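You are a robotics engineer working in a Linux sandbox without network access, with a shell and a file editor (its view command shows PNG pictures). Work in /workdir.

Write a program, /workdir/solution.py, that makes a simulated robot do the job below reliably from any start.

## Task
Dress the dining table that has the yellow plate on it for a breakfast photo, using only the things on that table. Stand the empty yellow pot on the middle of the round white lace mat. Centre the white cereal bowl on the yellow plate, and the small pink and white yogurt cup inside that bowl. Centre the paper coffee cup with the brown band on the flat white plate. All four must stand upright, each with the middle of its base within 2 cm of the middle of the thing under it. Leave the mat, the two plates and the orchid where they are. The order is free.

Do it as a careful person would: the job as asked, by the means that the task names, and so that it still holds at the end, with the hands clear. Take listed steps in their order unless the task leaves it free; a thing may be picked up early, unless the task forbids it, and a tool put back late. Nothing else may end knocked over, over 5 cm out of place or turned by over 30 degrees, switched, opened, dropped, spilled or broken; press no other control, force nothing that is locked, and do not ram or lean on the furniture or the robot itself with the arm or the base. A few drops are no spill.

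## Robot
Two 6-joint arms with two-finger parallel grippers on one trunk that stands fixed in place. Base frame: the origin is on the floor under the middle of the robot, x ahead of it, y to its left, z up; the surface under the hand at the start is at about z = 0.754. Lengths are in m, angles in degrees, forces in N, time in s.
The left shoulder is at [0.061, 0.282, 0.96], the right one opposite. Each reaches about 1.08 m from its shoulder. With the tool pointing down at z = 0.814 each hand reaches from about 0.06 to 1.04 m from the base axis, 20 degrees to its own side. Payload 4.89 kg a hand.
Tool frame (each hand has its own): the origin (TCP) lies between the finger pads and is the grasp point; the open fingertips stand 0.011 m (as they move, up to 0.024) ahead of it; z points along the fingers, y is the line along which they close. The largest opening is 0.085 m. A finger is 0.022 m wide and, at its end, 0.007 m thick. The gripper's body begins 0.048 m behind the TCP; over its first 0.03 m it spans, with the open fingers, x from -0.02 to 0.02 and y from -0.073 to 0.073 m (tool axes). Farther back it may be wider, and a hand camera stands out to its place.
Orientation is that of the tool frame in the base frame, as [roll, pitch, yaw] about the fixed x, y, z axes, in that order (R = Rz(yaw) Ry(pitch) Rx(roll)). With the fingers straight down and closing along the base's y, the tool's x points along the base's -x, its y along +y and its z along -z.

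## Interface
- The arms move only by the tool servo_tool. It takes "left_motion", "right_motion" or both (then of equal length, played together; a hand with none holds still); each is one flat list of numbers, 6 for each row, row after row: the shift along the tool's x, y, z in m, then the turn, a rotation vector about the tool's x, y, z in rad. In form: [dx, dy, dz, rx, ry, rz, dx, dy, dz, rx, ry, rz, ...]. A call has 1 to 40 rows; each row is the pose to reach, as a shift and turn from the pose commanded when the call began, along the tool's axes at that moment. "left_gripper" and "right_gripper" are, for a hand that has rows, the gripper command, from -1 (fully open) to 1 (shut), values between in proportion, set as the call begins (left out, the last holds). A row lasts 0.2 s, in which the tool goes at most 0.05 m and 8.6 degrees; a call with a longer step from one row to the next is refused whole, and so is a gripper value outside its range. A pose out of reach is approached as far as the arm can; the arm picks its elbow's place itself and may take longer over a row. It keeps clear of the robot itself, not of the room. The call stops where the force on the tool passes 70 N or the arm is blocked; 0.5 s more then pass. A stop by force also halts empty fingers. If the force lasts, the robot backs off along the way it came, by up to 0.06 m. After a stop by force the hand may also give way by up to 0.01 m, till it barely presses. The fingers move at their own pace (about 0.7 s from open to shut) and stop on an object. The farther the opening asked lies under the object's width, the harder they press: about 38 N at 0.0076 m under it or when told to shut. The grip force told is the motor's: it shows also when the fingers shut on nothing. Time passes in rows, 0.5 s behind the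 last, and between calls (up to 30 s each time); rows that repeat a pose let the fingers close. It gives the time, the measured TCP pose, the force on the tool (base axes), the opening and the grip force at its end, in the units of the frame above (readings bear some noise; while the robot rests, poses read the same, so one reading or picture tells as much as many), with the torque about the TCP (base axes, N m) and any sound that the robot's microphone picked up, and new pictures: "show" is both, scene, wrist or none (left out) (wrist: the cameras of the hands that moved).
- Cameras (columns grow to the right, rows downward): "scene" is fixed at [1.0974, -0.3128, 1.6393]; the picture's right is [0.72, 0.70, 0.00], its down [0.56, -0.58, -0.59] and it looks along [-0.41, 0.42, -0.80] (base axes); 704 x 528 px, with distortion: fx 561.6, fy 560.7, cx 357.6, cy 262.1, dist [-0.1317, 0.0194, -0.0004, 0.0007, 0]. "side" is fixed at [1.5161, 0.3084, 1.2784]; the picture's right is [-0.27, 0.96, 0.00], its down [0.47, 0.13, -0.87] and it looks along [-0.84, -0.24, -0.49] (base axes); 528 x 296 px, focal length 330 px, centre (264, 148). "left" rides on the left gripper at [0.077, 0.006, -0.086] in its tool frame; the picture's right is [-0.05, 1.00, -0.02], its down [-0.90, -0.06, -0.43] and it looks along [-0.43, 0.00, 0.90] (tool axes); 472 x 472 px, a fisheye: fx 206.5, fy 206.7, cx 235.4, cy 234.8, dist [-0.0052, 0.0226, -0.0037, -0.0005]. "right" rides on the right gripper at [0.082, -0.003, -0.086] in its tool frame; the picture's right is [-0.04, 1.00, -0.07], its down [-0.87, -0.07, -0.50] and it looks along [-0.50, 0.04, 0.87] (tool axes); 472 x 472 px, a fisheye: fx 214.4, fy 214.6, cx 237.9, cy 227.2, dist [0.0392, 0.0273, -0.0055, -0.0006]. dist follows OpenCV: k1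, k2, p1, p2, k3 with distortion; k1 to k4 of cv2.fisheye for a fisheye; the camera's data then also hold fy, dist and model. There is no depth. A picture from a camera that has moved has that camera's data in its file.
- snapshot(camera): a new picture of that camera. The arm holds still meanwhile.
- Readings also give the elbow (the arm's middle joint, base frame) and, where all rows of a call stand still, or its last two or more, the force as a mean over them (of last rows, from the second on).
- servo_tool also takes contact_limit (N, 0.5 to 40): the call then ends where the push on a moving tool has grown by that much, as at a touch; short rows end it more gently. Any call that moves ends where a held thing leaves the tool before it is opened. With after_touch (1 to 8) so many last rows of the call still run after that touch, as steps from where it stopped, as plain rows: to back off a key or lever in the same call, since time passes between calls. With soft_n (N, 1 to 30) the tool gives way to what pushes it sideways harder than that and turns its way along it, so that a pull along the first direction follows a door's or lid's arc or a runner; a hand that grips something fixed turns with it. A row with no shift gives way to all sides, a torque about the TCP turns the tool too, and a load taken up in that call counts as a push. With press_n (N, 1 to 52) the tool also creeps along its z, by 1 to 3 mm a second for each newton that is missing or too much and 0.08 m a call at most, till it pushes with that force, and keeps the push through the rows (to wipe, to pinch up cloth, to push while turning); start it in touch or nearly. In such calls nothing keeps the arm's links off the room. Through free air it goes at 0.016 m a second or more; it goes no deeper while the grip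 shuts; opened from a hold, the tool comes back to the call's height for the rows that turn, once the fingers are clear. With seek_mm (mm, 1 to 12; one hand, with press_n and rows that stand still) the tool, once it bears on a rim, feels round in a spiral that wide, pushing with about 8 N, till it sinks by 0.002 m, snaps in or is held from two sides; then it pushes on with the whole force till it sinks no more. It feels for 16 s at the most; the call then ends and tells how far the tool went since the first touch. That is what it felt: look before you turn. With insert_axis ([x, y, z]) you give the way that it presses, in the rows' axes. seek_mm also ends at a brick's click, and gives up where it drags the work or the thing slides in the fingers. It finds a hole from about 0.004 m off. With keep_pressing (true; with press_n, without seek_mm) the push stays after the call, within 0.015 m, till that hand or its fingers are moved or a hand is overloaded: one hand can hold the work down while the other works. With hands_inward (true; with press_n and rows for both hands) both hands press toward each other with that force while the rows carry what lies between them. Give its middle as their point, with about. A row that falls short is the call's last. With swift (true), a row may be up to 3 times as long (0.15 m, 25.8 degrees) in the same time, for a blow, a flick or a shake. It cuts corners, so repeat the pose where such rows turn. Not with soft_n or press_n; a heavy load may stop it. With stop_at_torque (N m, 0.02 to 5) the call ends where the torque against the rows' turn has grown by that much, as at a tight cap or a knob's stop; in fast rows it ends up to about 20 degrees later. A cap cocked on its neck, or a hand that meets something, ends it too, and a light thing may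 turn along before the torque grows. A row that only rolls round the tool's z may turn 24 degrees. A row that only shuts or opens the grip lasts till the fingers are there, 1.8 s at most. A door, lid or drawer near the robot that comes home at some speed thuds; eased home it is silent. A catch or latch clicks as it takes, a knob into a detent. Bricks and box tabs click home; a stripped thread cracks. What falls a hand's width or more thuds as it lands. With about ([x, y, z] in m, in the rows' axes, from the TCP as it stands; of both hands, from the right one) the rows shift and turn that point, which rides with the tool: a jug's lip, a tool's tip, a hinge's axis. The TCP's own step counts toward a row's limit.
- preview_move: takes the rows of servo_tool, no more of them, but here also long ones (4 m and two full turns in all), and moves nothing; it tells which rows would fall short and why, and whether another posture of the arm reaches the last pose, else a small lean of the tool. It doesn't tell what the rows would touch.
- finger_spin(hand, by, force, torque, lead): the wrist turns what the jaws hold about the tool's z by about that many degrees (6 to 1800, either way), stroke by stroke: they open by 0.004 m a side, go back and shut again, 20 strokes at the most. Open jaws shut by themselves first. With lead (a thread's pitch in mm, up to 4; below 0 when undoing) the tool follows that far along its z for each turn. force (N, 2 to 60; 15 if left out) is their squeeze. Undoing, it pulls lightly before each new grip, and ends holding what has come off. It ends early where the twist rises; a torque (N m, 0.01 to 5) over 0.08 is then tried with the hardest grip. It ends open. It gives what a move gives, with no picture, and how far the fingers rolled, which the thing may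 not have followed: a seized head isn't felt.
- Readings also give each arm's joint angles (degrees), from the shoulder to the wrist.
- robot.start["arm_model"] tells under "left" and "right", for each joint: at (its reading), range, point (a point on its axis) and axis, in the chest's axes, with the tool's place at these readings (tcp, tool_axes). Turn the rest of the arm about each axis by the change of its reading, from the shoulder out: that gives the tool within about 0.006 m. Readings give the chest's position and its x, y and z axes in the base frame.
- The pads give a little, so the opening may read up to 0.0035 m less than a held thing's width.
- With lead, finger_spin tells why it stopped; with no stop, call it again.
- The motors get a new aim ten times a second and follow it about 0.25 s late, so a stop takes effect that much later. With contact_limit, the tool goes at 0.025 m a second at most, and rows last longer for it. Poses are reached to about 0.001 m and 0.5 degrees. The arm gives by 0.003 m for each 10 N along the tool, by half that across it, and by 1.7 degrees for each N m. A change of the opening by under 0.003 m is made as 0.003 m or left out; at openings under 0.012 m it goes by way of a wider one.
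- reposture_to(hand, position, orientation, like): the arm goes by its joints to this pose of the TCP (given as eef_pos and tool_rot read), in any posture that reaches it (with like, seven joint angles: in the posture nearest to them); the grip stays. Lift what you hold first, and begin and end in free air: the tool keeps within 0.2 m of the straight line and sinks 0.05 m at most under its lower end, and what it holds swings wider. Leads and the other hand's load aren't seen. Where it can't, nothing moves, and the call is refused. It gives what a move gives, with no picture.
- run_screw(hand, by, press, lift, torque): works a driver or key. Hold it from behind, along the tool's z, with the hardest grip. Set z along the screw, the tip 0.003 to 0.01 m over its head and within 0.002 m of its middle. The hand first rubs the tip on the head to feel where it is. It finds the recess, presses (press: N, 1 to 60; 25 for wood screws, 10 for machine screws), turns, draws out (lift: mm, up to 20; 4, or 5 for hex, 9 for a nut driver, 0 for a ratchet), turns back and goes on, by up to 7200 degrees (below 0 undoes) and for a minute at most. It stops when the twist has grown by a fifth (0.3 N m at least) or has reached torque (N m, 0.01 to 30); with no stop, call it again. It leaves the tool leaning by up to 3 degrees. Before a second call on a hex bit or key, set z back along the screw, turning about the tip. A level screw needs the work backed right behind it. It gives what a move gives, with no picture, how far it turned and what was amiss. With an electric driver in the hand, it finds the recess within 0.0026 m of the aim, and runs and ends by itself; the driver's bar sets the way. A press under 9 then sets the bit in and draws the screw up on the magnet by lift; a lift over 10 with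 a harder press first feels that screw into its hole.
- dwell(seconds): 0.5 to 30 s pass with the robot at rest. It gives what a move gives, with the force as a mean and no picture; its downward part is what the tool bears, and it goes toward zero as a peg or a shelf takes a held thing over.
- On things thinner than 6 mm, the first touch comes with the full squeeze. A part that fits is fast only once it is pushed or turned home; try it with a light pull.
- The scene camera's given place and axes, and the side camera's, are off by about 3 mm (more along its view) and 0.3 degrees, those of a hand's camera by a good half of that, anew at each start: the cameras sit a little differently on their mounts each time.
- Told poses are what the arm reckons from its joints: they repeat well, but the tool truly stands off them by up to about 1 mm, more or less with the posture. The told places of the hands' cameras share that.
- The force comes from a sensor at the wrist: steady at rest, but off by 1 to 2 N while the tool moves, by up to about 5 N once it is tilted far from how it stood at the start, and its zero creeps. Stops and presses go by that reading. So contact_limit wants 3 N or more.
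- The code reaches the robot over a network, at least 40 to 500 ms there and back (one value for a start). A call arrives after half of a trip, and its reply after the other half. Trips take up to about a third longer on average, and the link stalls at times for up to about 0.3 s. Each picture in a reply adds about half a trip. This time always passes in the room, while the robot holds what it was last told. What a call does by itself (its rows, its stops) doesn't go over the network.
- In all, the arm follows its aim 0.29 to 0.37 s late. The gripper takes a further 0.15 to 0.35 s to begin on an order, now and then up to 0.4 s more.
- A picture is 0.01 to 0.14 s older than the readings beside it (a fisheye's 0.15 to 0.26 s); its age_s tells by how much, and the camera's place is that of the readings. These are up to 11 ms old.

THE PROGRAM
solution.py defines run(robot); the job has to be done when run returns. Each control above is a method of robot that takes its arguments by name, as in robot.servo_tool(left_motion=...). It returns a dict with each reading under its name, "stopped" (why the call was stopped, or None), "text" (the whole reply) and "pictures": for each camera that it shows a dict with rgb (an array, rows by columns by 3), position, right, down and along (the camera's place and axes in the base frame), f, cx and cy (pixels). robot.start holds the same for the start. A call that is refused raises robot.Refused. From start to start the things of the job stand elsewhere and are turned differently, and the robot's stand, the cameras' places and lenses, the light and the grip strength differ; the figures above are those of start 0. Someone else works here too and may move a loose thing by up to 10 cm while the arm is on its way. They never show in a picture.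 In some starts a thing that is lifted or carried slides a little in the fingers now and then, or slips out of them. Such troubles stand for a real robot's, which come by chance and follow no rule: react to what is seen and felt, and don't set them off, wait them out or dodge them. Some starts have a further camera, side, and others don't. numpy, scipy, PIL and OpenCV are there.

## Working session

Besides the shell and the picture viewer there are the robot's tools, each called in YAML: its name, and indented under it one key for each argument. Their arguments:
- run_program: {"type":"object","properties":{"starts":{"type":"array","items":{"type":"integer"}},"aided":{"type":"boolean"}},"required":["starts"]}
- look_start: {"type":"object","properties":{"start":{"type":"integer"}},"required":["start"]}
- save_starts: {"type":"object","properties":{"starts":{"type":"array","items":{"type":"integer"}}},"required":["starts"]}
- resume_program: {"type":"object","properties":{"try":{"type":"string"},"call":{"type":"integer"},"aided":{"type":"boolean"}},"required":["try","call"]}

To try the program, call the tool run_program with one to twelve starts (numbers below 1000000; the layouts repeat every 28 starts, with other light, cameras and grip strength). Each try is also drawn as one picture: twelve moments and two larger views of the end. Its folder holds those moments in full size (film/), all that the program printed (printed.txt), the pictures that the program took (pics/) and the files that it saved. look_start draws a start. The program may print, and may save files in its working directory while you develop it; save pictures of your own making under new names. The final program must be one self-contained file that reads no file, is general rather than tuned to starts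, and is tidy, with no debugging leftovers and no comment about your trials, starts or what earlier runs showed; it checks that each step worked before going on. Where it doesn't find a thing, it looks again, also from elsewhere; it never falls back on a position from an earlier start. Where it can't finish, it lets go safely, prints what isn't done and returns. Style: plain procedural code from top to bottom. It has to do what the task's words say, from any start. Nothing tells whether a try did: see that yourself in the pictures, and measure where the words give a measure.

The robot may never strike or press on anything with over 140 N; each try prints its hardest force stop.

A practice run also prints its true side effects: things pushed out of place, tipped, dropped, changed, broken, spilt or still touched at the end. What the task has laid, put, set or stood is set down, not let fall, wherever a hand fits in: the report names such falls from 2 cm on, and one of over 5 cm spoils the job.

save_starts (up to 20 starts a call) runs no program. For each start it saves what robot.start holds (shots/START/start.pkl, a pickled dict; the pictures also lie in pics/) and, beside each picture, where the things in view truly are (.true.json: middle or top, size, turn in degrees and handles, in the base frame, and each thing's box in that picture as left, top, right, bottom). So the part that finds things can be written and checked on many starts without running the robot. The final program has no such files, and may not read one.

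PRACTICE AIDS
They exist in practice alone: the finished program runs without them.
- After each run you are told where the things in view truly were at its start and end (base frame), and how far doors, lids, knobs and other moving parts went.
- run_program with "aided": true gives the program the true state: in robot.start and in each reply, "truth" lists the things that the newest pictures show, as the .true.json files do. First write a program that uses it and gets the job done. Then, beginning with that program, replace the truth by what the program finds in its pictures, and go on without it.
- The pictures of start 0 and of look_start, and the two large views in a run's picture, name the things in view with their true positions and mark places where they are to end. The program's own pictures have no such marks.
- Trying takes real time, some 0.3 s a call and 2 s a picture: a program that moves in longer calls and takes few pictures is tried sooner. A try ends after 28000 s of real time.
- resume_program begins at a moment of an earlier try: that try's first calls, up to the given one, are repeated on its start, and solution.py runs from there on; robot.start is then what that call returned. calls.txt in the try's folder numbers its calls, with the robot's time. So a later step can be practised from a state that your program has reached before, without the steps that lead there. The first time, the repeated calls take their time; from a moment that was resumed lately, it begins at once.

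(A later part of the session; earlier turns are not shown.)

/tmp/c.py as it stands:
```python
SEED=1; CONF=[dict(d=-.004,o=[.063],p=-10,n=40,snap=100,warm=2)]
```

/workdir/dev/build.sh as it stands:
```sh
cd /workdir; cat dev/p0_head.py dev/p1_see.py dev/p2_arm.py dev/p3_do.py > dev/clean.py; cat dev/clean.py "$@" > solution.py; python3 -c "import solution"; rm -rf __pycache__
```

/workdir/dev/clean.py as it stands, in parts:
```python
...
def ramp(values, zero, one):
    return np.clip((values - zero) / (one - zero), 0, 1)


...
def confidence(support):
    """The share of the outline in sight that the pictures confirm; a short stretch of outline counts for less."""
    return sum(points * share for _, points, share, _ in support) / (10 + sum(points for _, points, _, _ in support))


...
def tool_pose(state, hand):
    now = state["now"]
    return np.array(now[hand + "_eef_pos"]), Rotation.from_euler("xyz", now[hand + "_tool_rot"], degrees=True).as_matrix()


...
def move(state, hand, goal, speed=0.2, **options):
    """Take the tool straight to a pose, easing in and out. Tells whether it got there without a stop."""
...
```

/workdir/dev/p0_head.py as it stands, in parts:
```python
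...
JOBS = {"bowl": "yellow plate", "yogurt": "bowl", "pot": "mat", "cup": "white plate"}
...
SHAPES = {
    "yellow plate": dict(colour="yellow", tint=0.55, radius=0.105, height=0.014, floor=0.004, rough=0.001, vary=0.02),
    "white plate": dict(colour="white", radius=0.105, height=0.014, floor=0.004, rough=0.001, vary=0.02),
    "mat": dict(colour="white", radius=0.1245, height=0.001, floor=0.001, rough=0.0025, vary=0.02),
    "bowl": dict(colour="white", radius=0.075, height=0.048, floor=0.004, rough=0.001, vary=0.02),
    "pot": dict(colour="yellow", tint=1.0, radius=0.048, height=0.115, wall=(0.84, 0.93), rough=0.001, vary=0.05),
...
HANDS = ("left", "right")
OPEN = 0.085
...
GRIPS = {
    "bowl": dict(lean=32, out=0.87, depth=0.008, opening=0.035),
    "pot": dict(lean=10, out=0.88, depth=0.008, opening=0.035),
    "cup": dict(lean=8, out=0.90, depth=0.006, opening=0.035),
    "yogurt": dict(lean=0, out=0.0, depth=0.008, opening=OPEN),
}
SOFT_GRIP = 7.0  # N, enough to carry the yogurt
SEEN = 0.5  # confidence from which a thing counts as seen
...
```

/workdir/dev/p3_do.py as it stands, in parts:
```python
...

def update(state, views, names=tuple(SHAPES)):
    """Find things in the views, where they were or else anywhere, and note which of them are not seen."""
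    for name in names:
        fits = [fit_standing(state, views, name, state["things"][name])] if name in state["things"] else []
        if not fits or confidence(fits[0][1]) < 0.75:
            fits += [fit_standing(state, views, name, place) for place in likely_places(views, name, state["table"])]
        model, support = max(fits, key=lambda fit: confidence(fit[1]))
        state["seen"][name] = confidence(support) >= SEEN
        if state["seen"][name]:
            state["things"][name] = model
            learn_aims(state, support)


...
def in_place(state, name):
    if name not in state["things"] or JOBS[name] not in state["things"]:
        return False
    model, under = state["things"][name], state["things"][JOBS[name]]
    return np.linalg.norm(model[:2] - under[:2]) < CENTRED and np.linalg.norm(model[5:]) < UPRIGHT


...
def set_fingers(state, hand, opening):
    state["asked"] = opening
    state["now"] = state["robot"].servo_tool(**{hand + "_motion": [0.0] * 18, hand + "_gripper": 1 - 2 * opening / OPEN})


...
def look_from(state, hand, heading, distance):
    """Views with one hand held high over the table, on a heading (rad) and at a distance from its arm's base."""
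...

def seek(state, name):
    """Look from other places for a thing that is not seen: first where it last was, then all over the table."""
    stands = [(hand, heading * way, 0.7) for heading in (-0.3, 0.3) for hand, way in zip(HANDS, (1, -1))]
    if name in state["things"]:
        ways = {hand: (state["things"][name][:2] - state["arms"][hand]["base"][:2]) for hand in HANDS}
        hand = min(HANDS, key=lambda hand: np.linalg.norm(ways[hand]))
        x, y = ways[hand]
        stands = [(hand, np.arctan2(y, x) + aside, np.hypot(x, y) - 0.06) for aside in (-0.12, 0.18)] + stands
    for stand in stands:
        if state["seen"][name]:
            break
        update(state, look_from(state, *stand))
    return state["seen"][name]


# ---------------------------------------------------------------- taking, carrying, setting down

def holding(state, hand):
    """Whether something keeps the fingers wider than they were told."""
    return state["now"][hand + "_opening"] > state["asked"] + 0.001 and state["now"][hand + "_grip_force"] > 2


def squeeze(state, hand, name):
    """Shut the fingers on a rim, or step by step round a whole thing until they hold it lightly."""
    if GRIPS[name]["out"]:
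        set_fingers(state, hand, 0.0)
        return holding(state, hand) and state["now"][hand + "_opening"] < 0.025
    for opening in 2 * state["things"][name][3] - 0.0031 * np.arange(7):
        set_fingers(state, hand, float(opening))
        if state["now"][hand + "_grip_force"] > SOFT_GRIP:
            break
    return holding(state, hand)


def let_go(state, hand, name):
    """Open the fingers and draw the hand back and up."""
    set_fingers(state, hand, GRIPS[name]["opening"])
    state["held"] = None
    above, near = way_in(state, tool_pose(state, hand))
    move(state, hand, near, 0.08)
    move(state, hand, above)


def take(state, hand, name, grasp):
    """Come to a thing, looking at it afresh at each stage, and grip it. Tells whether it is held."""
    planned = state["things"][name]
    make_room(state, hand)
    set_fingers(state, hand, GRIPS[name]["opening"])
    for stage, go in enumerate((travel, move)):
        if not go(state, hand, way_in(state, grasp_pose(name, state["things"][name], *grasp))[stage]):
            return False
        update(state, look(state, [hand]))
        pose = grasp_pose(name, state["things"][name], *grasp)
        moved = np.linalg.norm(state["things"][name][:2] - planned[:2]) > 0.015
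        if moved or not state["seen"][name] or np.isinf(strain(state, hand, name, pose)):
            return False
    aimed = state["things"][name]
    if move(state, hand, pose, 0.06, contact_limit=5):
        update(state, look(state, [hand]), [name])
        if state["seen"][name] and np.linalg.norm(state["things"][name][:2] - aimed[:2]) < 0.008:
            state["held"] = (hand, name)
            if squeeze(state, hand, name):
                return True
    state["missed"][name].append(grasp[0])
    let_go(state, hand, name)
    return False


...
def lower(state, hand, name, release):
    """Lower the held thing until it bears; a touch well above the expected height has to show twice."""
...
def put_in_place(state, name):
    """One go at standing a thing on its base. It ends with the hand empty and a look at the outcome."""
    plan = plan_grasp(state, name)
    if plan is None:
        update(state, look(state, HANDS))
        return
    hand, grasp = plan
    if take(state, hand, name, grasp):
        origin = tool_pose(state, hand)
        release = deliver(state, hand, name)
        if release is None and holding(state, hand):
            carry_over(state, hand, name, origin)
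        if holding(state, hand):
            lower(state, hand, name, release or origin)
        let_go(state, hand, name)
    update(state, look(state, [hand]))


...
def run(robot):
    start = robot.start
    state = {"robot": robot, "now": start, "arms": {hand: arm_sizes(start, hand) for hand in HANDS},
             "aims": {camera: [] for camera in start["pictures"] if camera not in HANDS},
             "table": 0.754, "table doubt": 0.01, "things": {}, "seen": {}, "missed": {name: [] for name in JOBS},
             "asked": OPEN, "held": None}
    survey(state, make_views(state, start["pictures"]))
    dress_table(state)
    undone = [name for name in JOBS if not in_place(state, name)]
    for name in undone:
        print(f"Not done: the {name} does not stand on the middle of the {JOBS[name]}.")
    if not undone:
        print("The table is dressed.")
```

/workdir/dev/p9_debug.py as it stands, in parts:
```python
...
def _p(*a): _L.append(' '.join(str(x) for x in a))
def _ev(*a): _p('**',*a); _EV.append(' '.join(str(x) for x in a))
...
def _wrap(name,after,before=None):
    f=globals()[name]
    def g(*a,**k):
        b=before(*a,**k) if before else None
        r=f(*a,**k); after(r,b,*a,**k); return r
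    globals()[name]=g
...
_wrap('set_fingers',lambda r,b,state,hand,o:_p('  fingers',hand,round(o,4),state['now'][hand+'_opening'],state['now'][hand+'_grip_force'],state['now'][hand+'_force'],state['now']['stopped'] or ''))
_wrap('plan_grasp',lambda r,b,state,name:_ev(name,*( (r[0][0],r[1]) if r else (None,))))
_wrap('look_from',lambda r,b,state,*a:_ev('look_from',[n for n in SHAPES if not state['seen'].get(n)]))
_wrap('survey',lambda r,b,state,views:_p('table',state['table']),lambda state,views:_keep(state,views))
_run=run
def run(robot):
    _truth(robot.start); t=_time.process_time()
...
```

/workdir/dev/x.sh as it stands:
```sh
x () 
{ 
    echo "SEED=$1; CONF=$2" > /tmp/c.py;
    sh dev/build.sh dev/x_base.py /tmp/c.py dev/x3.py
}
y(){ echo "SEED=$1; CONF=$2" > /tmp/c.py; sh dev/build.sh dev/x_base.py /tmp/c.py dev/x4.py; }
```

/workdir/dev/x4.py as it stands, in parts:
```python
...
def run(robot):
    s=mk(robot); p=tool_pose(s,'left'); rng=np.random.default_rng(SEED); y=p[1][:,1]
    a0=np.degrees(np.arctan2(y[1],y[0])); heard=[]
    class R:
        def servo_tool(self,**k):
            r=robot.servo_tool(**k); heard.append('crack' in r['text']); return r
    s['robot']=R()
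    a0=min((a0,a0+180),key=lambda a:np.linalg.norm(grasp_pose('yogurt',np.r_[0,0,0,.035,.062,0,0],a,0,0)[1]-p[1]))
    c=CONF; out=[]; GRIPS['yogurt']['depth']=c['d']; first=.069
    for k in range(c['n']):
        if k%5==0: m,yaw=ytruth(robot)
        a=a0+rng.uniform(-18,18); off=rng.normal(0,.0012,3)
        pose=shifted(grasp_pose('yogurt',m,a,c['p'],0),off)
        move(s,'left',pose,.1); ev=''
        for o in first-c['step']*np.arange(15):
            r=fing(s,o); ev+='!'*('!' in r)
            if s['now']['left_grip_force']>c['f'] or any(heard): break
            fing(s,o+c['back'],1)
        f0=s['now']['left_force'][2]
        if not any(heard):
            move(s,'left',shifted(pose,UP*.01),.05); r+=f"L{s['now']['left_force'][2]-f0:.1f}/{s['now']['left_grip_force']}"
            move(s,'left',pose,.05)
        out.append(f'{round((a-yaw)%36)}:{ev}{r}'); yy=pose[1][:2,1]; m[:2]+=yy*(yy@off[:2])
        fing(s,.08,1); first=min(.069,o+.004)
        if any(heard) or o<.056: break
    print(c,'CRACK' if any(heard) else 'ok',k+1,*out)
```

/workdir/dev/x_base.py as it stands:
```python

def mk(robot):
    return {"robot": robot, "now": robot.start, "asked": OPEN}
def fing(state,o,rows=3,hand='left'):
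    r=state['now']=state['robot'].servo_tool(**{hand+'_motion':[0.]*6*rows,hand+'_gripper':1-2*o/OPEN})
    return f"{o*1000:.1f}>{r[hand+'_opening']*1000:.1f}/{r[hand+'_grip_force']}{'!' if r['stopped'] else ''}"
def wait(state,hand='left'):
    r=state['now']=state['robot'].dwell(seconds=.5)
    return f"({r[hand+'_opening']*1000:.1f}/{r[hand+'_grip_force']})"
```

```bash
cd /workdir && cat > dev/x2.py <<'E'
def run(robot):
    s=mk(robot); p=tool_pose(s,'left')
    for k in range(6):
        r=s['now']=robot.finger_spin(hand='left',by=-6 ,force=6,lead=-1)
        if k==0: print(r['text'][-330:])
        print(r['clock'],r['left_opening'],r['left_grip_force'],r['left_eef_pos'],r['left_tool_rot'],r['left_force'],r['stopped'],'crack' in r['text'])
        if 'crack' in r['text']: break
        move(s,'left',p); fing(s,.085)
E
sh dev/build.sh dev/x_base.py dev/x2.py
```

```text
(no output)
```

resume_program:
  try: "008_start7"
  call: 45
  aided: true

```text
start 7: the program ran to its end; ended at 67 s after 1 calls; force stops 0; side effects: left yogurt broken; the hand isn't clear of left yogurt; picture: runs/029_start7/film.png
truly, at the start (base frame, m): short crock middle [0.79, -0.284, 0.814], turned -180.0 degrees; plastic lace doily middle [0.958, -0.139, 0.76], turned -180.0 degrees; cereal bowl middle [1.057, 0.116, 0.784], turned -180.0 degrees; waffle plate middle [0.813, 0.131, 0.767], turned -180.0 degrees; yogurt cup middle [0.938, 0.288, 0.79], turned -180.0 degrees; paper coffee cup middle [0.588, -0.265, 0.814], turned -180.0 degrees; breakfast plate middle [0.664, -0.057, 0.767], turned -180.0 degrees
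truly, at the end (base frame, m): short crock middle [0.79, -0.284, 0.814], turned -180.0 degrees; plastic lace doily middle [0.958, -0.139, 0.76], turned -180.0 degrees; cereal bowl middle [0.815, 0.131, 0.788], turned 173.0 degrees; waffle plate middle [0.813, 0.131, 0.767], turned -180.0 degrees; yogurt cup middle [0.939, 0.291, 0.79], turned -174.0 degrees; paper coffee cup middle [0.588, -0.265, 0.814], turned -180.0 degrees; breakfast plate middle [0.664, -0.057, 0.767], turned -180.0 degrees
ht_wrist_torque: [-0.09, 0.05, 0.0]
right_opening: 0.0852
right_grip_force: 0.1
right_joint angles: [-26.9, -11.7, 0.0, 108.6, 97.0, 90.0, -26.9]
right_elbow: [-0.014, -0.375, 1.376]
chest position: [0.0002, 0.0002, 0.96]
chest axes: [[1.0, 0.0, 0.0], [0.0, 1.0, 0.0], [0.0, 0.0, 1.0]]
heard: crack
fingers rolled: -6.0
strokes: 1
67.2 0.0636 0.4 [0.9338, 0.2914, 0.817] [-179.1, 10.2, 171.0] [0.3, -0.3, -0.3] None True
```

```bash
cd /workdir && sed -i "s/first=.069/first=c['first']/; s/first=min(.069,o+.004)/first=min(c['first'],o+.003)/; s/fing(s,.08,1)/fing(s,.085,1)/; s/fing(s,o+c\['back'\],1)/fing(s,min(OPEN,o+c['back']),1)/" dev/x4.py; . dev/x.sh; y 2 "dict(d=-.005,p=-10,n=30,first=.067,step=.0015,back=.02,f=2.4)"
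```

```text
(no output)
```

resume_program:
  try: "008_start7"
  call: 45
  aided: true

```text
start 7: the program ran to its end; ended at 138 s after 45 calls; force stops 0; side effects: left yogurt broken; the hand isn't clear of left yogurt; picture: runs/030_start7/film.png
truly, at the start (base frame, m): short crock middle [0.79, -0.284, 0.814], turned -180.0 degrees; plastic lace doily middle [0.958, -0.139, 0.76], turned -180.0 degrees; cereal bowl middle [1.057, 0.116, 0.784], turned -180.0 degrees; waffle plate middle [0.813, 0.131, 0.767], turned -180.0 degrees; yogurt cup middle [0.938, 0.288, 0.79], turned -180.0 degrees; paper coffee cup middle [0.588, -0.265, 0.814], turned -180.0 degrees; breakfast plate middle [0.664, -0.057, 0.767], turned -180.0 degrees
truly, at the end (base frame, m): short crock middle [0.79, -0.284, 0.814], turned -180.0 degrees; plastic lace doily middle [0.958, -0.139, 0.76], turned -180.0 degrees; cereal bowl middle [0.815, 0.131, 0.788], turned 173.0 degrees; waffle plate middle [0.813, 0.131, 0.767], turned -180.0 degrees; yogurt cup middle [0.941, 0.292, 0.79], turned -179.0 degrees; paper coffee cup middle [0.588, -0.265, 0.814], turned -180.0 degrees; breakfast plate middle [0.664, -0.057, 0.767], turned -180.0 degrees
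{'d': -0.005, 'p': -10, 'n': 30, 'first': 0.067, 'step': 0.0015, 'back': 0.02, 'f': 2.4} CRACK 7 31:67.0>67.6/11.9L-2.3/11.4 7:67.0>67.6/12.3L-3.0/11.4 31:67.0>68.0/11.3L-2.9/10.7 1:67.0>68.4/7.7L-2.3/7.0 20:65.5>66.4/4.4L-2.0/3.1 34:!64.0>64.8/11.3L-2.9/10.8 33:!64.0>64.4/0.0!
```

resume_program:
  try: "008_start14"
  call: 45
  aided: true

```text
start 14: the program ran to its end; ended at 376 s after 180 calls; force stops 0; side effects: the hand isn't clear of left yogurt; picture: runs/031_start14/film.png
truly, at the start (base frame, m): short crock middle [0.806, 0.275, 0.817], turned -139.0 degrees; plastic lace doily middle [0.838, 0.495, 0.763], turned -139.0 degrees; cereal bowl middle [0.746, 0.753, 0.787], turned -139.0 degrees; waffle plate middle [0.552, 0.605, 0.77], turned -139.0 degrees; yogurt cup middle [0.544, 0.805, 0.794], turned -139.0 degrees; paper coffee cup middle [0.64, 0.158, 0.817], turned -139.0 degrees; breakfast plate middle [0.562, 0.365, 0.77], turned -139.0 degrees
truly, at the end (base frame, m): short crock middle [0.806, 0.275, 0.817], turned -139.0 degrees; plastic lace doily middle [0.838, 0.495, 0.763], turned -139.0 degrees; cereal bowl middle [0.552, 0.606, 0.791], turned -145.0 degrees; waffle plate middle [0.552, 0.605, 0.77], turned -139.0 degrees; yogurt cup middle [0.547, 0.815, 0.794], turned -142.0 degrees; paper coffee cup middle [0.64, 0.158, 0.817], turned -139.0 degrees; breakfast plate middle [0.562, 0.365, 0.77], turned -139.0 degrees
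{'d': -0.005, 'p': -10, 'n': 30, 'first': 0.067, 'step': 0.0015, 'back': 0.02, 'f': 2.4} ok 30 14:65.5>66.8/7.0L-3.2/6.1 26:67.0>68.0/4.7L-1.4/4.6 14:65.5>66.4/5.8L-3.2/5.4 20:65.5>66.8/3.8L-1.7/3.2 3:67.0>68.7/6.5L-2.5/7.0 17:64.0>65.7/7.3L-2.0/7.1 16:64.0>65.2/7.4L-2.8/6.3 8:67.0>68.0/5.5L-1.5/4.3 29:67.0>68.5/6.6L-2.9/6.4 23:67.0>67.6/4.2L-2.8/3.2 2:67.0>68.7/6.6L-3.4/6.5 31:67.0>68.5/7.2L-3.3/7.0 10:67.0>68.0/4.0L-2.1/3.0 3:67.0>68.7/6.8L-2.1/6.1 28:67.0>68.0/5.3L-2.7/4.7 12:67.0>68.0/3.1L-1.8/1.8 0:67.0>68.7/7.4L-3.1/7.1 29:67.0>68.0/5.0L-2.2/4.5 27:67.0>68.0/3.1L-2.4/2.3 14:65.5>66.8/8.2L-2.8/8.6 15:65.5>66.8/2.8L-2.3/2.1 15:64.0>65.7/7.0L-2.9/6.7 4:67.0>68.5/6.8L-2.8/5.7 18:65.5>66.4/6.3L-2.7/5.6 10:67.0>67.6/3.7L-2.5/3.4 29:67.0>68.5/5.5L-2.5/4.8 9:67.0>67.2/13.8L-2.5/12.8 10:67.0>68.0/4.3L-2.3/3.9 4:67.0>68.7/6.9L-2.7/5.9 6:67.0>68.5/6.6L-3.6/6.3
```

```bash
cd /workdir && python3 - <<'E'
import re
h=open('dev/p0_head.py').read()
h=h.replace('"yogurt": dict(lean=0, out=0.0, depth=0.008, opening=OPEN)','"yogurt": dict(lean=0, out=0.0, depth=-0.002, opening=OPEN)')
h=h.replace("SOFT_GRIP = 7.0  # N, enough to carry the yogurt","SOFT_GRIP = 3.0  # N, enough to carry the yogurt, whose thin wall dents easily")
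open('dev/p0_head.py','w').write(h)
s=open('dev/p3_do.py').read()
def rep(a,b):
    global s
    assert s.count(a)==1,a
    s=s.replace(a,b)
rep('''def update(state, views, names=tuple(SHAPES)):''','''def credit(state, name, fit):
    """The confidence in a fit, less what it loses for lying farther from the last sighting than things get moved."""
    model, support = fit
    jump = np.linalg.norm(model[:2] - state["things"].get(name, model)[:2])
    return confidence(support) - 0.15 * ramp(jump, 0.01, 0.025) - 0.4 * ramp(jump, 0.12, 0.3)


def update(state, views, names=tuple(SHAPES)):''')
rep('''        if not fits or confidence(fits[0][1]) < 0.75:''','''        if not fits or credit(state, name, fits[0]) < 0.75:''')
rep('''        model, support = max(fits, key=lambda fit: confidence(fit[1]))
        state["seen"][name] = confidence(support) >= SEEN
''','''        model, support = max(fits, key=lambda fit: credit(state, name, fit))
        state["seen"][name] = credit(state, name, (model, support)) >= SEEN
''')
rep('''    state["asked"] = opening
''','')
a=s.index('def seek('); b=s.index('# ---------------------------------------------------------------- taking')
s=s[:a]+'''def seek(state, name):
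    """Look from other places for a thing that is not seen: first where it last was, then all over the table."""
    if name in state["things"]:
        ways = {hand: state["things"][name][:2] - state["arms"][hand]["base"][:2] for hand in HANDS}
        hand = min(HANDS, key=lambda hand: np.linalg.norm(ways[hand]))
        x, y = ways[hand]
        for aside in (-0.12, 0.18):
            if not state["seen"][name]:
                update(state, look_from(state, hand, np.arctan2(y, x) + aside, np.hypot(x, y) - 0.06))
    for heading, hand in itertools.product((-0.3, 0.3), HANDS):
        if not state["seen"][name]:
            state["lost"].add(name)
            update(state, look_from(state, hand, heading, 0.7))
    state["lost"].discard(name)
    return state["seen"][name]


'''+s[b:]
rep('''    jump = np.linalg.norm(model[:2] - state["things"].get(name, model)[:2])
''','''    jump = 0 if name in state["lost"] else np.linalg.norm(model[:2] - state["things"].get(name, model)[:2])
''')
a=s.index('def holding('); b=s.index('def let_go(')
s=s[:a]+'''def holding(state, hand):
    """Whether the fingers press on something other than each other."""
    return state["now"][hand + "_opening"] > 0.0012 and state["now"][hand + "_grip_force"] > 1


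def squeeze(state, hand, name):
    """Shut the fingers on a rim. Round a whole thing, close them a little more at each go until they hold it lightly."""
    if GRIPS[name]["out"]:
        set_fingers(state, hand, 0.0)
        return holding(state, hand) and state["now"][hand + "_opening"] < 0.025
    for opening in 2 * state["things"][name][3] - 0.0014 * np.arange(2, 11):
        set_fingers(state, hand, float(opening))
        if state["now"][hand + "_grip_force"] > SOFT_GRIP + 2 * state["slips"][name]:
            return True
        set_fingers(state, hand, OPEN)
    return False


'''+s[b:]
rep('''        if moved or not state["seen"][name] or np.isinf''','''        if moved or not state["seen"][name] or in_place(state, name) or np.isinf''')
rep('''            lower(state, hand, name, release or origin)
''','''            lower(state, hand, name, release or origin)
        else:
            state["slips"][name] += 1
''')
rep('''"asked": OPEN, "held": None}''','''"slips": dict.fromkeys(JOBS, 0), "lost": set(), "held": None}''')
open('dev/p3_do.py','w').write(s)
d=open('dev/p9_debug.py').read()
d=d.replace("_run=run\n","""def _heard(r,b,state,*a,**k):
    if 'heard' in state['now']['text']: _ev('t',state['now']['clock'],'HEARD',state['now'].get('heard'))
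_wrap('move',_heard); _wrap('set_fingers',_heard)
_wrap('squeeze',lambda r,b,state,hand,name:_ev('sq',r,state['now'][hand+'_opening'],state['now'][hand+'_grip_force']) if name in('yogurt','bowl') or not r else 0)
def _slide(r,b,views,name,guess,spread,o):
    if spread[0]==0.01:
        d=r[0]-guess; _p('    inhand',name,np.round(d[:3]*1000),np.round(np.degrees(r[0][5:])),round(confidence(r[1]),2))
        if np.linalg.norm(d[:3])>.005 or np.linalg.norm(d[5:])>.07 or confidence(r[1])<SEEN: _ev('SLID',name,np.round(d[:3]*1000),np.round(np.degrees(d[5:])),round(confidence(r[1]),2))
_wrap('fit_model',_slide)
_run=run
""")
d=d.replace("_ev(name,*( (r[0][0],r[1]) if r else (None,)))","(_p('**',name,r),_EV.append(name+('' if r else ' NOPLAN')))")
open('dev/p9_debug.py','w').write(d)
E
sh dev/build.sh dev/p9_debug.py
```

```text
(no output)
```

run_program:
  starts: [100,101,102,103,104,105,106,107,108,109,110,111]

```text
start 100: the program ran to its end; ended at 183 s after 132 calls; force stops 0; side effects: none; picture: runs/032_start100/film.png
truly, at the start (base frame, m): short crock middle [0.781, -0.313, 0.812], turned 178.0 degrees; plastic lace doily middle [0.953, -0.173, 0.751], turned 178.0 degrees; cereal bowl middle [1.06, 0.08, 0.776], turned 178.0 degrees; waffle plate middle [0.817, 0.102, 0.759], turned 178.0 degrees; yogurt cup middle [0.946, 0.255, 0.782], turned 178.0 degrees; paper coffee cup middle [0.581, -0.288, 0.805], turned 178.0 degrees; breakfast plate middle [0.662, -0.082, 0.759], turned 178.0 degrees
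truly, at the end (base frame, m): short crock middle [0.954, -0.173, 0.813], turned 171.0 degrees; plastic lace doily middle [0.955, -0.172, 0.751], turned 178.0 degrees; cereal bowl middle [0.818, 0.1, 0.78], turned 171.0 degrees; waffle plate middle [0.817, 0.102, 0.759], turned 178.0 degrees; yogurt cup middle [0.818, 0.099, 0.79], turned 175.0 degrees; paper coffee cup middle [0.667, -0.082, 0.809], turned -179.0 degrees; breakfast plate middle [0.662, -0.082, 0.759], turned 178.0 degrees
The table is dressed.
bowl | sq True 0.0036 50.0 | SLID bowl [-3. -2.  3.] [ 3. -3.] 0.91 | yogurt | sq True 0.0689 5.2 | pot | cup | cpu 18

start 101: the program ran to its end; ended at 193 s after 145 calls; force stops 0; side effects: none; picture: runs/032_start101/film.png
truly, at the start (base frame, m): short crock middle [0.822, -0.235, 0.819], turned -175.0 degrees; plastic lace doily middle [0.975, -0.075, 0.764], turned -175.0 degrees; cereal bowl middle [1.051, 0.189, 0.789], turned -175.0 degrees; waffle plate middle [0.807, 0.181, 0.772], turned -175.0 degrees; yogurt cup middle [0.916, 0.348, 0.795], turned -175.0 degrees; paper coffee cup middle [0.619, -0.234, 0.818], turned -175.0 degrees; breakfast plate middle [0.675, -0.02, 0.772], turned -175.0 degrees
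truly, at the end (base frame, m): short crock middle [0.975, -0.076, 0.82], turned -176.0 degrees; plastic lace doily middle [0.975, -0.075, 0.764], turned -175.0 degrees; cereal bowl middle [0.809, 0.18, 0.793], turned -173.0 degrees; waffle plate middle [0.807, 0.181, 0.772], turned -175.0 degrees; yogurt cup middle [0.81, 0.179, 0.803], turned -175.0 degrees; paper coffee cup middle [0.677, -0.019, 0.822], turned -168.0 degrees; breakfast plate middle [0.675, -0.02, 0.772], turned -175.0 degrees
The table is dressed.
bowl | look 2 bowl moved [ 0.069 -0.016] | bowl | sq True 0.0065 48.9 | yogurt | sq True 0.0663 6.5 | pot | cup | cpu 20

start 102: the program ran to its end; ended at 239 s after 169 calls; force stops 0; side effects: none; picture: runs/032_start102/film.png
truly, at the start (base frame, m): short crock middle [0.774, -0.212, 0.805], turned -175.0 degrees; plastic lace doily middle [0.929, -0.053, 0.75], turned -175.0 degrees; cereal bowl middle [1.005, 0.211, 0.775], turned -175.0 degrees; waffle plate middle [0.761, 0.204, 0.758], turned -175.0 degrees; yogurt cup middle [0.871, 0.371, 0.781], turned -175.0 degrees; paper coffee cup middle [0.572, -0.21, 0.804], turned -175.0 degrees; breakfast plate middle [0.629, 0.004, 0.758], turned -175.0 degrees
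truly, at the end (base frame, m): short crock middle [0.928, -0.053, 0.806], turned -175.0 degrees; plastic lace doily middle [0.929, -0.053, 0.75], turned -175.0 degrees; cereal bowl middle [0.761, 0.204, 0.778], turned -170.0 degrees; waffle plate middle [0.761, 0.204, 0.758], turned -175.0 degrees; yogurt cup middle [0.761, 0.203, 0.789], turned 180.0 degrees; paper coffee cup middle [0.63, 0.003, 0.808], turned -172.0 degrees; breakfast plate middle [0.629, 0.004, 0.758], turned -175.0 degrees
The table is dressed.
bowl | sq True 0.0031 22.7 | yogurt | sq True 0.0669 3.8 | SLID yogurt [  0.   1. -17.] [-2. -1.] 0.83 | t 77.7 move failed stopped in row 1 (left hand): the held thing left the tool; the commanded pose is now the measured one | yogurt | sq True 0.0647 6.6 | pot | cup | cpu 21

start 103: the program ran to its end; ended at 222 s after 179 calls; force stops 0; side effects: none; picture: runs/032_start103/film.png
truly, at the start (base frame, m): short crock middle [0.816, -0.227, 0.816], turned -174.0 degrees; plastic lace doily middle [0.967, -0.065, 0.756], turned -174.0 degrees; cereal bowl middle [1.039, 0.2, 0.781], turned -174.0 degrees; waffle plate middle [0.795, 0.189, 0.764], turned -174.0 degrees; yogurt cup middle [0.902, 0.358, 0.787], turned -174.0 degrees; paper coffee cup middle [0.613, -0.229, 0.81], turned -174.0 degrees; breakfast plate middle [0.667, -0.014, 0.764], turned -174.0 degrees
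truly, at the end (base frame, m): short crock middle [0.966, -0.066, 0.817], turned -173.0 degrees; plastic lace doily middle [0.967, -0.065, 0.756], turned -174.0 degrees; cereal bowl middle [0.798, 0.19, 0.784], turned -180.0 degrees; waffle plate middle [0.795, 0.189, 0.764], turned -174.0 degrees; yogurt cup middle [0.797, 0.19, 0.795], turned -175.0 degrees; paper coffee cup middle [0.671, -0.024, 0.814], turned -159.0 degrees; breakfast plate middle [0.667, -0.014, 0.764], turned -174.0 degrees
The table is dressed.
bowl | sq True 0.0032 51.5 | SLID bowl [-3. -5.  2.] [ 3. -0.] 0.94 | yogurt | sq True 0.0655 4.9 | pot | cup | look 20 cup moved [-0.055  0.059] | cup | look 27 cup moved [ 0.008 -0.012] | cup | cpu 30

start 104: the program ran to its end; ended at 186 s after 136 calls; force stops 0; side effects: none; picture: runs/032_start104/film.png
truly, at the start (base frame, m): short crock middle [0.771, -0.266, 0.821], turned 179.0 degrees; plastic lace doily middle [0.94, -0.123, 0.763], turned 179.0 degrees; cereal bowl middle [1.043, 0.132, 0.787], turned 179.0 degrees; waffle plate middle [0.799, 0.149, 0.77], turned 179.0 degrees; yogurt cup middle [0.925, 0.304, 0.793], turned 179.0 degrees; paper coffee cup middle [0.57, -0.244, 0.817], turned 179.0 degrees; breakfast plate middle [0.648, -0.037, 0.77], turned 179.0 degrees
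truly, at the end (base frame, m): short crock middle [0.941, -0.123, 0.822], turned -177.0 degrees; plastic lace doily middle [0.94, -0.123, 0.763], turned 179.0 degrees; cereal bowl middle [0.801, 0.148, 0.791], turned 174.0 degrees; waffle plate middle [0.799, 0.149, 0.77], turned 179.0 degrees; yogurt cup middle [0.803, 0.147, 0.801], turned 180.0 degrees; paper coffee cup middle [0.65, -0.036, 0.821], turned -176.0 degrees; breakfast plate middle [0.648, -0.037, 0.77], turned 179.0 degrees
The table is dressed.
bowl | sq True 0.0044 61.2 | yogurt | sq True 0.0655 4.6 | pot | cup | cpu 17

start 105: the program ran to its end; ended at 224 s after 134 calls; force stops 0; side effects: none; picture: runs/032_start105/film.png
truly, at the start (base frame, m): short crock middle [0.793, 0.339, 0.801], turned -136.0 degrees; plastic lace doily middle [0.813, 0.56, 0.747], turned -136.0 degrees; cereal bowl middle [0.708, 0.813, 0.771], turned -136.0 degrees; waffle plate middle [0.522, 0.655, 0.754], turned -136.0 degrees; yogurt cup middle [0.503, 0.854, 0.777], turned -136.0 degrees; paper coffee cup middle [0.634, 0.213, 0.801], turned -136.0 degrees; breakfast plate middle [0.545, 0.416, 0.754], turned -136.0 degrees
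truly, at the end (base frame, m): short crock middle [0.813, 0.559, 0.802], turned -136.0 degrees; plastic lace doily middle [0.814, 0.56, 0.747], turned -136.0 degrees; cereal bowl middle [0.522, 0.654, 0.775], turned -137.0 degrees; waffle plate middle [0.522, 0.655, 0.754], turned -136.0 degrees; yogurt cup middle [0.522, 0.654, 0.785], turned -135.0 degrees; paper coffee cup middle [0.546, 0.415, 0.805], turned -137.0 degrees; breakfast plate middle [0.545, 0.416, 0.754], turned -136.0 degrees
The table is dressed.
bowl | sq True 0.0055 85.9 | yogurt | sq True 0.0653 5.7 | pot | cup | cpu 18

start 106: the program ran to its end; ended at 175 s after 132 calls; force stops 0; side effects: none; picture: runs/032_start106/film.png
truly, at the start (base frame, m): short crock middle [0.774, -0.313, 0.811], turned 178.0 degrees; plastic lace doily middle [0.947, -0.175, 0.758], turned 178.0 degrees; cereal bowl middle [1.056, 0.077, 0.782], turned 178.0 degrees; waffle plate middle [0.813, 0.101, 0.765], turned 178.0 degrees; yogurt cup middle [0.943, 0.253, 0.788], turned 178.0 degrees; paper coffee cup middle [0.573, -0.286, 0.811], turned 178.0 degrees; breakfast plate middle [0.657, -0.081, 0.765], turned 178.0 degrees
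truly, at the end (base frame, m): short crock middle [0.946, -0.175, 0.812], turned -179.0 degrees; plastic lace doily middle [0.947, -0.175, 0.758], turned 178.0 degrees; cereal bowl middle [0.812, 0.1, 0.786], turned 174.0 degrees; waffle plate middle [0.813, 0.101, 0.765], turned 178.0 degrees; yogurt cup middle [0.811, 0.1, 0.796], turned 177.0 degrees; paper coffee cup middle [0.656, -0.081, 0.815], turned -180.0 degrees; breakfast plate middle [0.657, -0.081, 0.765], turned 178.0 degrees
The table is dressed.
bowl | sq True 0.0048 23.8 | yogurt | sq True 0.0676 3.7 | pot | cup | cpu 17

start 107: the program ran to its end; ended at 169 s after 134 calls; force stops 0; side effects: none; picture: runs/032_start107/film.png
truly, at the start (base frame, m): short crock middle [0.814, -0.244, 0.815], turned -176.0 degrees; plastic lace doily middle [0.972, -0.087, 0.755], turned -176.0 degrees; cereal bowl middle [1.053, 0.174, 0.779], turned -176.0 degrees; waffle plate middle [0.809, 0.172, 0.762], turned -176.0 degrees; yogurt cup middle [0.922, 0.337, 0.785], turned -176.0 degrees; paper coffee cup middle [0.612, -0.239, 0.808], turned -176.0 degrees; breakfast plate middle [0.673, -0.026, 0.762], turned -176.0 degrees
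truly, at the end (base frame, m): short crock middle [0.972, -0.088, 0.816], turned -177.0 degrees; plastic lace doily middle [0.972, -0.088, 0.755], turned -176.0 degrees; cereal bowl middle [0.811, 0.171, 0.783], turned -176.0 degrees; waffle plate middle [0.809, 0.172, 0.762], turned -176.0 degrees; yogurt cup middle [0.812, 0.171, 0.793], turned 180.0 degrees; paper coffee cup middle [0.675, -0.027, 0.812], turned -170.0 degrees; breakfast plate middle [0.673, -0.026, 0.762], turned -176.0 degrees
The table is dressed.
bowl | sq True 0.0029 57.0 | yogurt | sq True 0.0659 7.4 | pot | SLID pot [4. 4. 3.] [ 3. -2.] 0.66 | cup | cpu 22

start 108: the program ran to its end; ended at 257 s after 143 calls; force stops 0; side effects: left yogurt broken; picture: runs/032_start108/film.png
truly, at the start (base frame, m): short crock middle [0.777, -0.21, 0.807], turned -176.0 degrees; plastic lace doily middle [0.934, -0.052, 0.749], turned -176.0 degrees; cereal bowl middle [1.014, 0.21, 0.773], turned -176.0 degrees; waffle plate middle [0.77, 0.207, 0.756], turned -176.0 degrees; yogurt cup middle [0.883, 0.372, 0.779], turned -176.0 degrees; paper coffee cup middle [0.575, -0.205, 0.802], turned -176.0 degrees; breakfast plate middle [0.635, 0.008, 0.756], turned -176.0 degrees
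truly, at the end (base frame, m): short crock middle [0.933, -0.053, 0.808], turned -175.0 degrees; plastic lace doily middle [0.933, -0.052, 0.749], turned -176.0 degrees; cereal bowl middle [0.772, 0.206, 0.777], turned -171.0 degrees; waffle plate middle [0.77, 0.207, 0.756], turned -176.0 degrees; yogurt cup middle [0.771, 0.202, 0.787], turned -180.0 degrees; paper coffee cup middle [0.636, 0.008, 0.806], turned -173.0 degrees; breakfast plate middle [0.635, 0.008, 0.756], turned -176.0 degrees
The table is dressed.
bowl | sq True 0.0034 89.1 | SLID bowl [-4.  3.  2.] [-1. -2.] 0.73 | yogurt | t 86.6 HEARD crack | sq True 0.0608 3.8 | pot | cup | cpu 43

start 109: the program ran to its end; ended at 187 s after 132 calls; force stops 0; side effects: none; picture: runs/032_start109/film.png
truly, at the start (base frame, m): short crock middle [0.826, -0.208, 0.818], turned -173.0 degrees; plastic lace doily middle [0.975, -0.044, 0.761], turned -173.0 degrees; cereal bowl middle [1.044, 0.222, 0.785], turned -173.0 degrees; waffle plate middle [0.8, 0.208, 0.768], turned -173.0 degrees; yogurt cup middle [0.905, 0.378, 0.791], turned -173.0 degrees; paper coffee cup middle [0.623, -0.212, 0.815], turned -173.0 degrees; breakfast plate middle [0.674, 0.003, 0.768], turned -173.0 degrees
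truly, at the end (base frame, m): short crock middle [0.974, -0.044, 0.819], turned -170.0 degrees; plastic lace doily middle [0.975, -0.043, 0.761], turned -173.0 degrees; cereal bowl middle [0.8, 0.208, 0.789], turned -178.0 degrees; waffle plate middle [0.8, 0.208, 0.768], turned -173.0 degrees; yogurt cup middle [0.8, 0.207, 0.799], turned -174.0 degrees; paper coffee cup middle [0.676, 0.004, 0.819], turned -173.0 degrees; breakfast plate middle [0.674, 0.003, 0.768], turned -173.0 degrees
The table is dressed.
bowl | sq True 0.0043 18.6 | yogurt | sq True 0.0677 3.2 | pot | cup | cpu 18

start 110: the program ran to its end; ended at 210 s after 151 calls; force stops 0; side effects: none; picture: runs/032_start110/film.png
truly, at the start (base frame, m): short crock middle [0.795, -0.256, 0.821], turned 179.0 degrees; plastic lace doily middle [0.965, -0.113, 0.763], turned 179.0 degrees; cereal bowl middle [1.067, 0.141, 0.787], turned 179.0 degrees; waffle plate middle [0.824, 0.159, 0.77], turned 179.0 degrees; yogurt cup middle [0.95, 0.314, 0.793], turned 179.0 degrees; paper coffee cup middle [0.594, -0.234, 0.817], turned 179.0 degrees; breakfast plate middle [0.672, -0.027, 0.77], turned 179.0 degrees
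truly, at the end (base frame, m): short crock middle [0.967, -0.113, 0.822], turned 172.0 degrees; plastic lace doily middle [0.966, -0.112, 0.763], turned 179.0 degrees; cereal bowl middle [0.823, 0.158, 0.791], turned 174.0 degrees; waffle plate middle [0.824, 0.159, 0.77], turned 179.0 degrees; yogurt cup middle [0.822, 0.157, 0.801], turned -180.0 degrees; paper coffee cup middle [0.674, -0.026, 0.821], turned -172.0 degrees; breakfast plate middle [0.672, -0.027, 0.77], turned 179.0 degrees
The table is dressed.
bowl | look 2 bowl moved [0.057 0.06 ] | bowl | sq True 0.0059 56.8 | yogurt | sq True 0.0648 8.6 | pot | cup | cpu 26

start 111: the program ran to its end; ended at 173 s after 150 calls; force stops 0; side effects: none; picture: runs/032_start111/film.png
truly, at the start (base frame, m): short crock middle [0.782, -0.264, 0.816], turned 179.0 degrees; plastic lace doily middle [0.951, -0.12, 0.763], turned 179.0 degrees; cereal bowl middle [1.053, 0.134, 0.787], turned 179.0 degrees; waffle plate middle [0.81, 0.152, 0.77], turned 179.0 degrees; yogurt cup middle [0.936, 0.307, 0.793], turned 179.0 degrees; paper coffee cup middle [0.581, -0.242, 0.816], turned 179.0 degrees; breakfast plate middle [0.659, -0.035, 0.77], turned 179.0 degrees
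truly, at the end (base frame, m): short crock middle [0.951, -0.121, 0.817], turned 171.0 degrees; plastic lace doily middle [0.951, -0.12, 0.763], turned 179.0 degrees; cereal bowl middle [0.811, 0.15, 0.791], turned 175.0 degrees; waffle plate middle [0.81, 0.152, 0.77], turned 179.0 degrees; yogurt cup middle [0.812, 0.15, 0.801], turned -180.0 degrees; paper coffee cup middle [0.656, -0.035, 0.82], turned -179.0 degrees; breakfast plate middle [0.659, -0.035, 0.77], turned 179.0 degrees
The table is dressed.
bowl | sq True 0.0053 21.8 | SLID bowl [-5.  1.  2.] [ 1. -1.] 0.94 | yogurt | sq True 0.0651 4.1 | pot | look 14 pot moved [-0.039 -0.064] | pot | cup | cpu 20
```

```bash
cd /workdir; awk '/\*\* yogurt/,/\*\* pot/' runs/032_start108/trace.txt | grep -v "^look\|yell:" | cut -c1-170; echo; awk '/\*\* yogurt/,/\*\* pot/' runs/032_start102/trace.txt | grep -v "^look\|yell:" | cut -c1-170 | head -20; echo; awk '/\*\* cup/,0' runs/032_start103/trace.txt | grep -v "^look\|yell:" | cut -c1-150 | head -42
```

```text
** yogurt ('left', (90, 0, 0))
  fingers left 0.085 0.0851 0.0 [0.2, -1.2, 1.2] 
  move left True t 66.8 [0.881 0.371 0.949] err [-0. -0.  0.] F [-0.4, 0.4, 0.0] op 0.0851 0.1 
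  move left True t 71.8 [0.881 0.372 0.872] err [-0. -0. -0.] F [-1.7, 0.3, 0.2] op 0.0851 0.0 
  move left True t 78.6 [0.882 0.372 0.812] err [0. 0. 0.] F [-1.0, 0.7, 1.2] op 0.0851 0.0 
  fingers left 0.0673 0.0676 1.0 [-0.8, 0.8, 1.4] 
  fingers left 0.085 0.0851 0.1 [-0.7, 0.8, 1.4] 
  fingers left 0.0659 0.0661 0.0 [-0.6, -0.1, 0.7] stopped in row 3 (left hand): the held thing left the tool; the commanded pose is now the measured one
** t 86.6 HEARD crack
  fingers left 0.085 0.0851 0.1 [-1.4, -0.2, 0.4] 
  fingers left 0.0645 0.0654 0.0 [-0.9, -0.1, 0.8] 
  fingers left 0.085 0.0851 0.2 [-1.2, -0.2, 0.6] 
  fingers left 0.0631 0.0631 0.1 [-0.8, 0.2, 0.9] 
  fingers left 0.085 0.0851 0.1 [-1.2, -0.4, 0.9] 
  fingers left 0.0617 0.0619 0.0 [-1.0, -0.2, 1.3] 
  fingers left 0.085 0.0851 0.0 [-0.9, -0.1, 0.6] 
  fingers left 0.0603 0.0608 3.8 [-1.0, -0.1, 1.5] 
** sq True 0.0608 3.8
  move left True t 104.6 [0.882 0.372 0.83 ] err [-0.  0. -1.] F [0.1, 0.7, -1.2] op 0.0608 3.7 
    inhand yogurt [ 1. -1. -1.] [-2. -1.] 0.66
  move left True t 109.4 [0.882 0.372 0.881] err [0. 0. 1.] F [-0.5, 0.0, -1.6] op 0.0608 3.4 
  move left True t 113.3 [0.77  0.207 0.881] err [-0. -0. -0.] F [-0.3, 0.1, -1.9] op 0.0608 3.1 
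    inhand yogurt [-0.  0. -0.] [-2.  0.] 0.66
  move left True t 117.8 [0.771 0.203 0.881] err [-0. -0. -0.] F [-0.1, 0.6, -0.5] op 0.0608 2.3 
  move left True t 123.6 [0.771 0.202 0.809] err [1. 0. 1.] F [-1.5, 0.9, 1.3] op 0.0604 0.7 
  fingers left 0.085 0.0851 0.1 [-1.5, 0.2, 0.5] 
  move left True t 128.5 [0.772 0.198 0.869] err [-1.  0. -0.] F [-0.3, 0.7, -0.6] op 0.0851 0.0 
  move left True t 130.5 [0.772 0.198 0.949] err [0. 0. 0.] F [-1.5, 0.1, 0.0] op 0.0851 0.0 
** pot ('right', (270, 20, 180))

** yogurt ('left', (270, 0, 180))
  fingers left 0.085 0.0851 0.0 [-2.7, -0.1, 3.5] 
  move left True t 53.8 [0.872 0.37  0.95 ] err [ 0.  0. -1.] F [-0.1, 0.5, 0.3] op 0.0851 0.0 
  move left True t 57.0 [0.871 0.371 0.873] err [-0.  0.  1.] F [-0.3, 0.0, 0.6] op 0.0851 0.1 
  move left True t 62.2 [0.872 0.372 0.813] err [ 1.  1. -0.] F [-0.1, 0.5, 0.2] op 0.0851 0.1 
  fingers left 0.0674 0.0675 1.1 [-0.4, -0.7, 0.4] 
  fingers left 0.085 0.0851 0.0 [-0.5, 0.5, -0.2] 
  fingers left 0.066 0.0672 2.2 [-0.3, 0.4, 0.3] 
  fingers left 0.085 0.0851 0.1 [-0.2, 0.6, 0.2] 
  fingers left 0.0646 0.0669 3.8 [-0.4, 0.7, -0.5] 
** sq True 0.0669 3.8
  move left True t 75.3 [0.872 0.372 0.83 ] err [-0. -0.  0.] F [-0.2, 0.6, -2.4] op 0.0633 19.6 
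    inhand yogurt [  0.   1. -17.] [-2. -0.] 0.83
** SLID yogurt [  0.   1. -17.] [-2. -1.] 0.83
  move left False t 77.7 [0.872 0.372 0.898] err [  0.  -0. -65.] F [0.4, -0.5, 0.0] op 0.0644 0.2 stopped in row 1 (left hand): the held thing left the tool; the command
** t 77.7 move failed stopped in row 1 (left hand): the held thing left the tool; the commanded pose is now the measured one
  fingers left 0.085 0.0851 0.0 [0.6, -0.3, -0.1] 
  move left True t 81.9 [0.872 0.372 0.893] err [ 0.  0. -0.] F [-0.2, 0.1, -0.7] op 0.0851 0.0 
  move left True t 83.8 [0.872 0.372 0.95 ] err [-0.  1.  0.] F [-0.6, -0.1, 0.1] op 0.0851 0.0 
** yogurt ('left', (270, 0, 180))

** cup ('right', (105, 0, 0))
  fingers right 0.035 0.0347 0.1 [-1.2, 0.5, -1.2] 
  move right True t 141.0 [ 0.601 -0.184  0.956] err [-0. -0. -1.] F [0.0, 0.3, 0.3] op 0.0347 0.0 
  move right True t 143.8 [ 0.601 -0.181  0.916] err [-0. -0.  0.] F [-0.6, -0.5, 0.5] op 0.0347 0.0 
** look 20 cup moved [-0.055  0.059]
** cup ('right', (120, 0, 0))
  fingers right 0.035 0.0347 0.0 [-0.5, -0.3, 0.4] 
  move right True t 150.5 [ 0.601 -0.181  0.956] err [-0.  0. -1.] F [-0.1, -0.6, -0.8] op 0.0347 0.1 
  move right True t 152.4 [ 0.534 -0.127  0.957] err [0. 0. 0.] F [0.0, -0.3, 0.1] op 0.0347 0.1 
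  move right True t 155.2 [ 0.534 -0.128  0.916] err [ 0. -0. -0.] F [-0.4, -0.1, -0.2] op 0.0347 0.1 
  move right True t 160.0 [ 0.538 -0.135  0.858] err [-0. -0.  1.] F [-0.5, 0.3, 0.6] op 0.0347 0.3 
  fingers right 0.0 0.0028 50.4 [-0.3, 0.3, 0.7] 
  move right True t 164.8 [ 0.538 -0.136  0.876] err [0. 0. 0.] F [-0.5, 0.4, -0.7] op 0.0028 51.4 
    inhand cup [-1. -1.  1.] [-2. -0.] 0.78
  move right True t 167.4 [ 0.539 -0.135  0.888] err [-0.  0. -0.] F [-0.5, 0.4, -0.9] op 0.0028 51.5 
  move right True t 171.0 [0.647 0.02  0.888] err [ 0. -0.  1.] F [-0.5, -0.3, -0.1] op 0.0028 51.5 
    inhand cup [-0. -0.  0.] [ 0. -0.] 0.79
  move right True t 173.7 [0.647 0.019 0.888] err [0. 0. 0.] F [-0.7, -0.1, 0.3] op 0.0028 51.1 
  move right False t 176.3 [0.648 0.019 0.852] err [ 0.  0. 11.] F [-0.4, 0.5, 0.3] op 0.0028 51.3 stopped in row 10 (right hand): the force on the to
  fingers right 0.035 0.0347 0.0 [-0.5, 0.0, 0.1] 
  move right True t 180.8 [0.644 0.025 0.923] err [-1. -0.  0.] F [-0.2, -0.9, -0.4] op 0.0347 0.1 
  move right True t 182.4 [0.644 0.025 0.963] err [ 0. -0. -0.] F [-0.1, -0.1, 0.0] op 0.0347 0.0 
** look 27 cup moved [ 0.008 -0.012]
** cup ('right', (120, 0, 0))
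  fingers right 0.035 0.0347 0.1 [-0.4, 0.1, -0.2] 
  move right True t 187.2 [0.649 0.017 0.961] err [-0.  1.  0.] F [0.1, 0.3, -0.7] op 0.0347 0.1 
  move right True t 190.0 [0.649 0.017 0.921] err [-0. -0. -0.] F [-0.4, -0.4, 1.2] op 0.0347 0.0 
  move right True t 194.9 [0.654 0.01  0.862] err [ 0. -0.  0.] F [-0.9, 0.4, 0.8] op 0.0347 0.1 
  fingers right 0.0 0.0028 50.7 [-0.6, 0.4, 0.4] 
  move right True t 199.3 [0.654 0.01  0.88 ] err [-0. -0.  0.] F [-1.0, 0.5, -1.3] op 0.0028 51.5 
    inhand cup [-0. -1.  2.] [-2. -0.] 0.8
  move right True t 201.9 [0.654 0.01  0.887] err [ 0.  0. -0.] F [-0.6, 0.7, -0.7] op 0.0028 51.5 
  move right True t 203.3 [0.647 0.019 0.887] err [ 1.  0. -0.] F [-0.4, -0.2, -0.3] op 0.0028 51.3 
    inhand cup [-0. -0. -0.] [-0.  0.] 0.82
  move right True t 206.0 [0.647 0.019 0.887] err [-0.  0.  1.] F [-0.3, -0.8, -0.1] op 0.0028 51.0 
  move right False t 208.5 [0.647 0.02  0.851] err [ 0.  0. 11.] F [-1.2, -0.1, 0.8] op 0.0028 51.1 stopped in row 10 (right hand): the force on the t
  fingers right 0.035 0.0347 0.0 [-0.9, 0.1, 0.1] 
  move right True t 212.9 [0.643 0.025 0.922] err [-0. -0.  0.] F [-0.2, 0.3, -0.6] op 0.0347 0.1 
  move right True t 214.5 [0.643 0.025 0.962] err [-0. -0.  0.] F [-0.7, -0.1, -0.9] op 0.0347 0.1 
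  move right True t 221.2 [ 0.48  -0.483  1.086] err [-0. -1. -3.] F [-0.5, 0.2, -0.1] op 0.0347 0.0 
```

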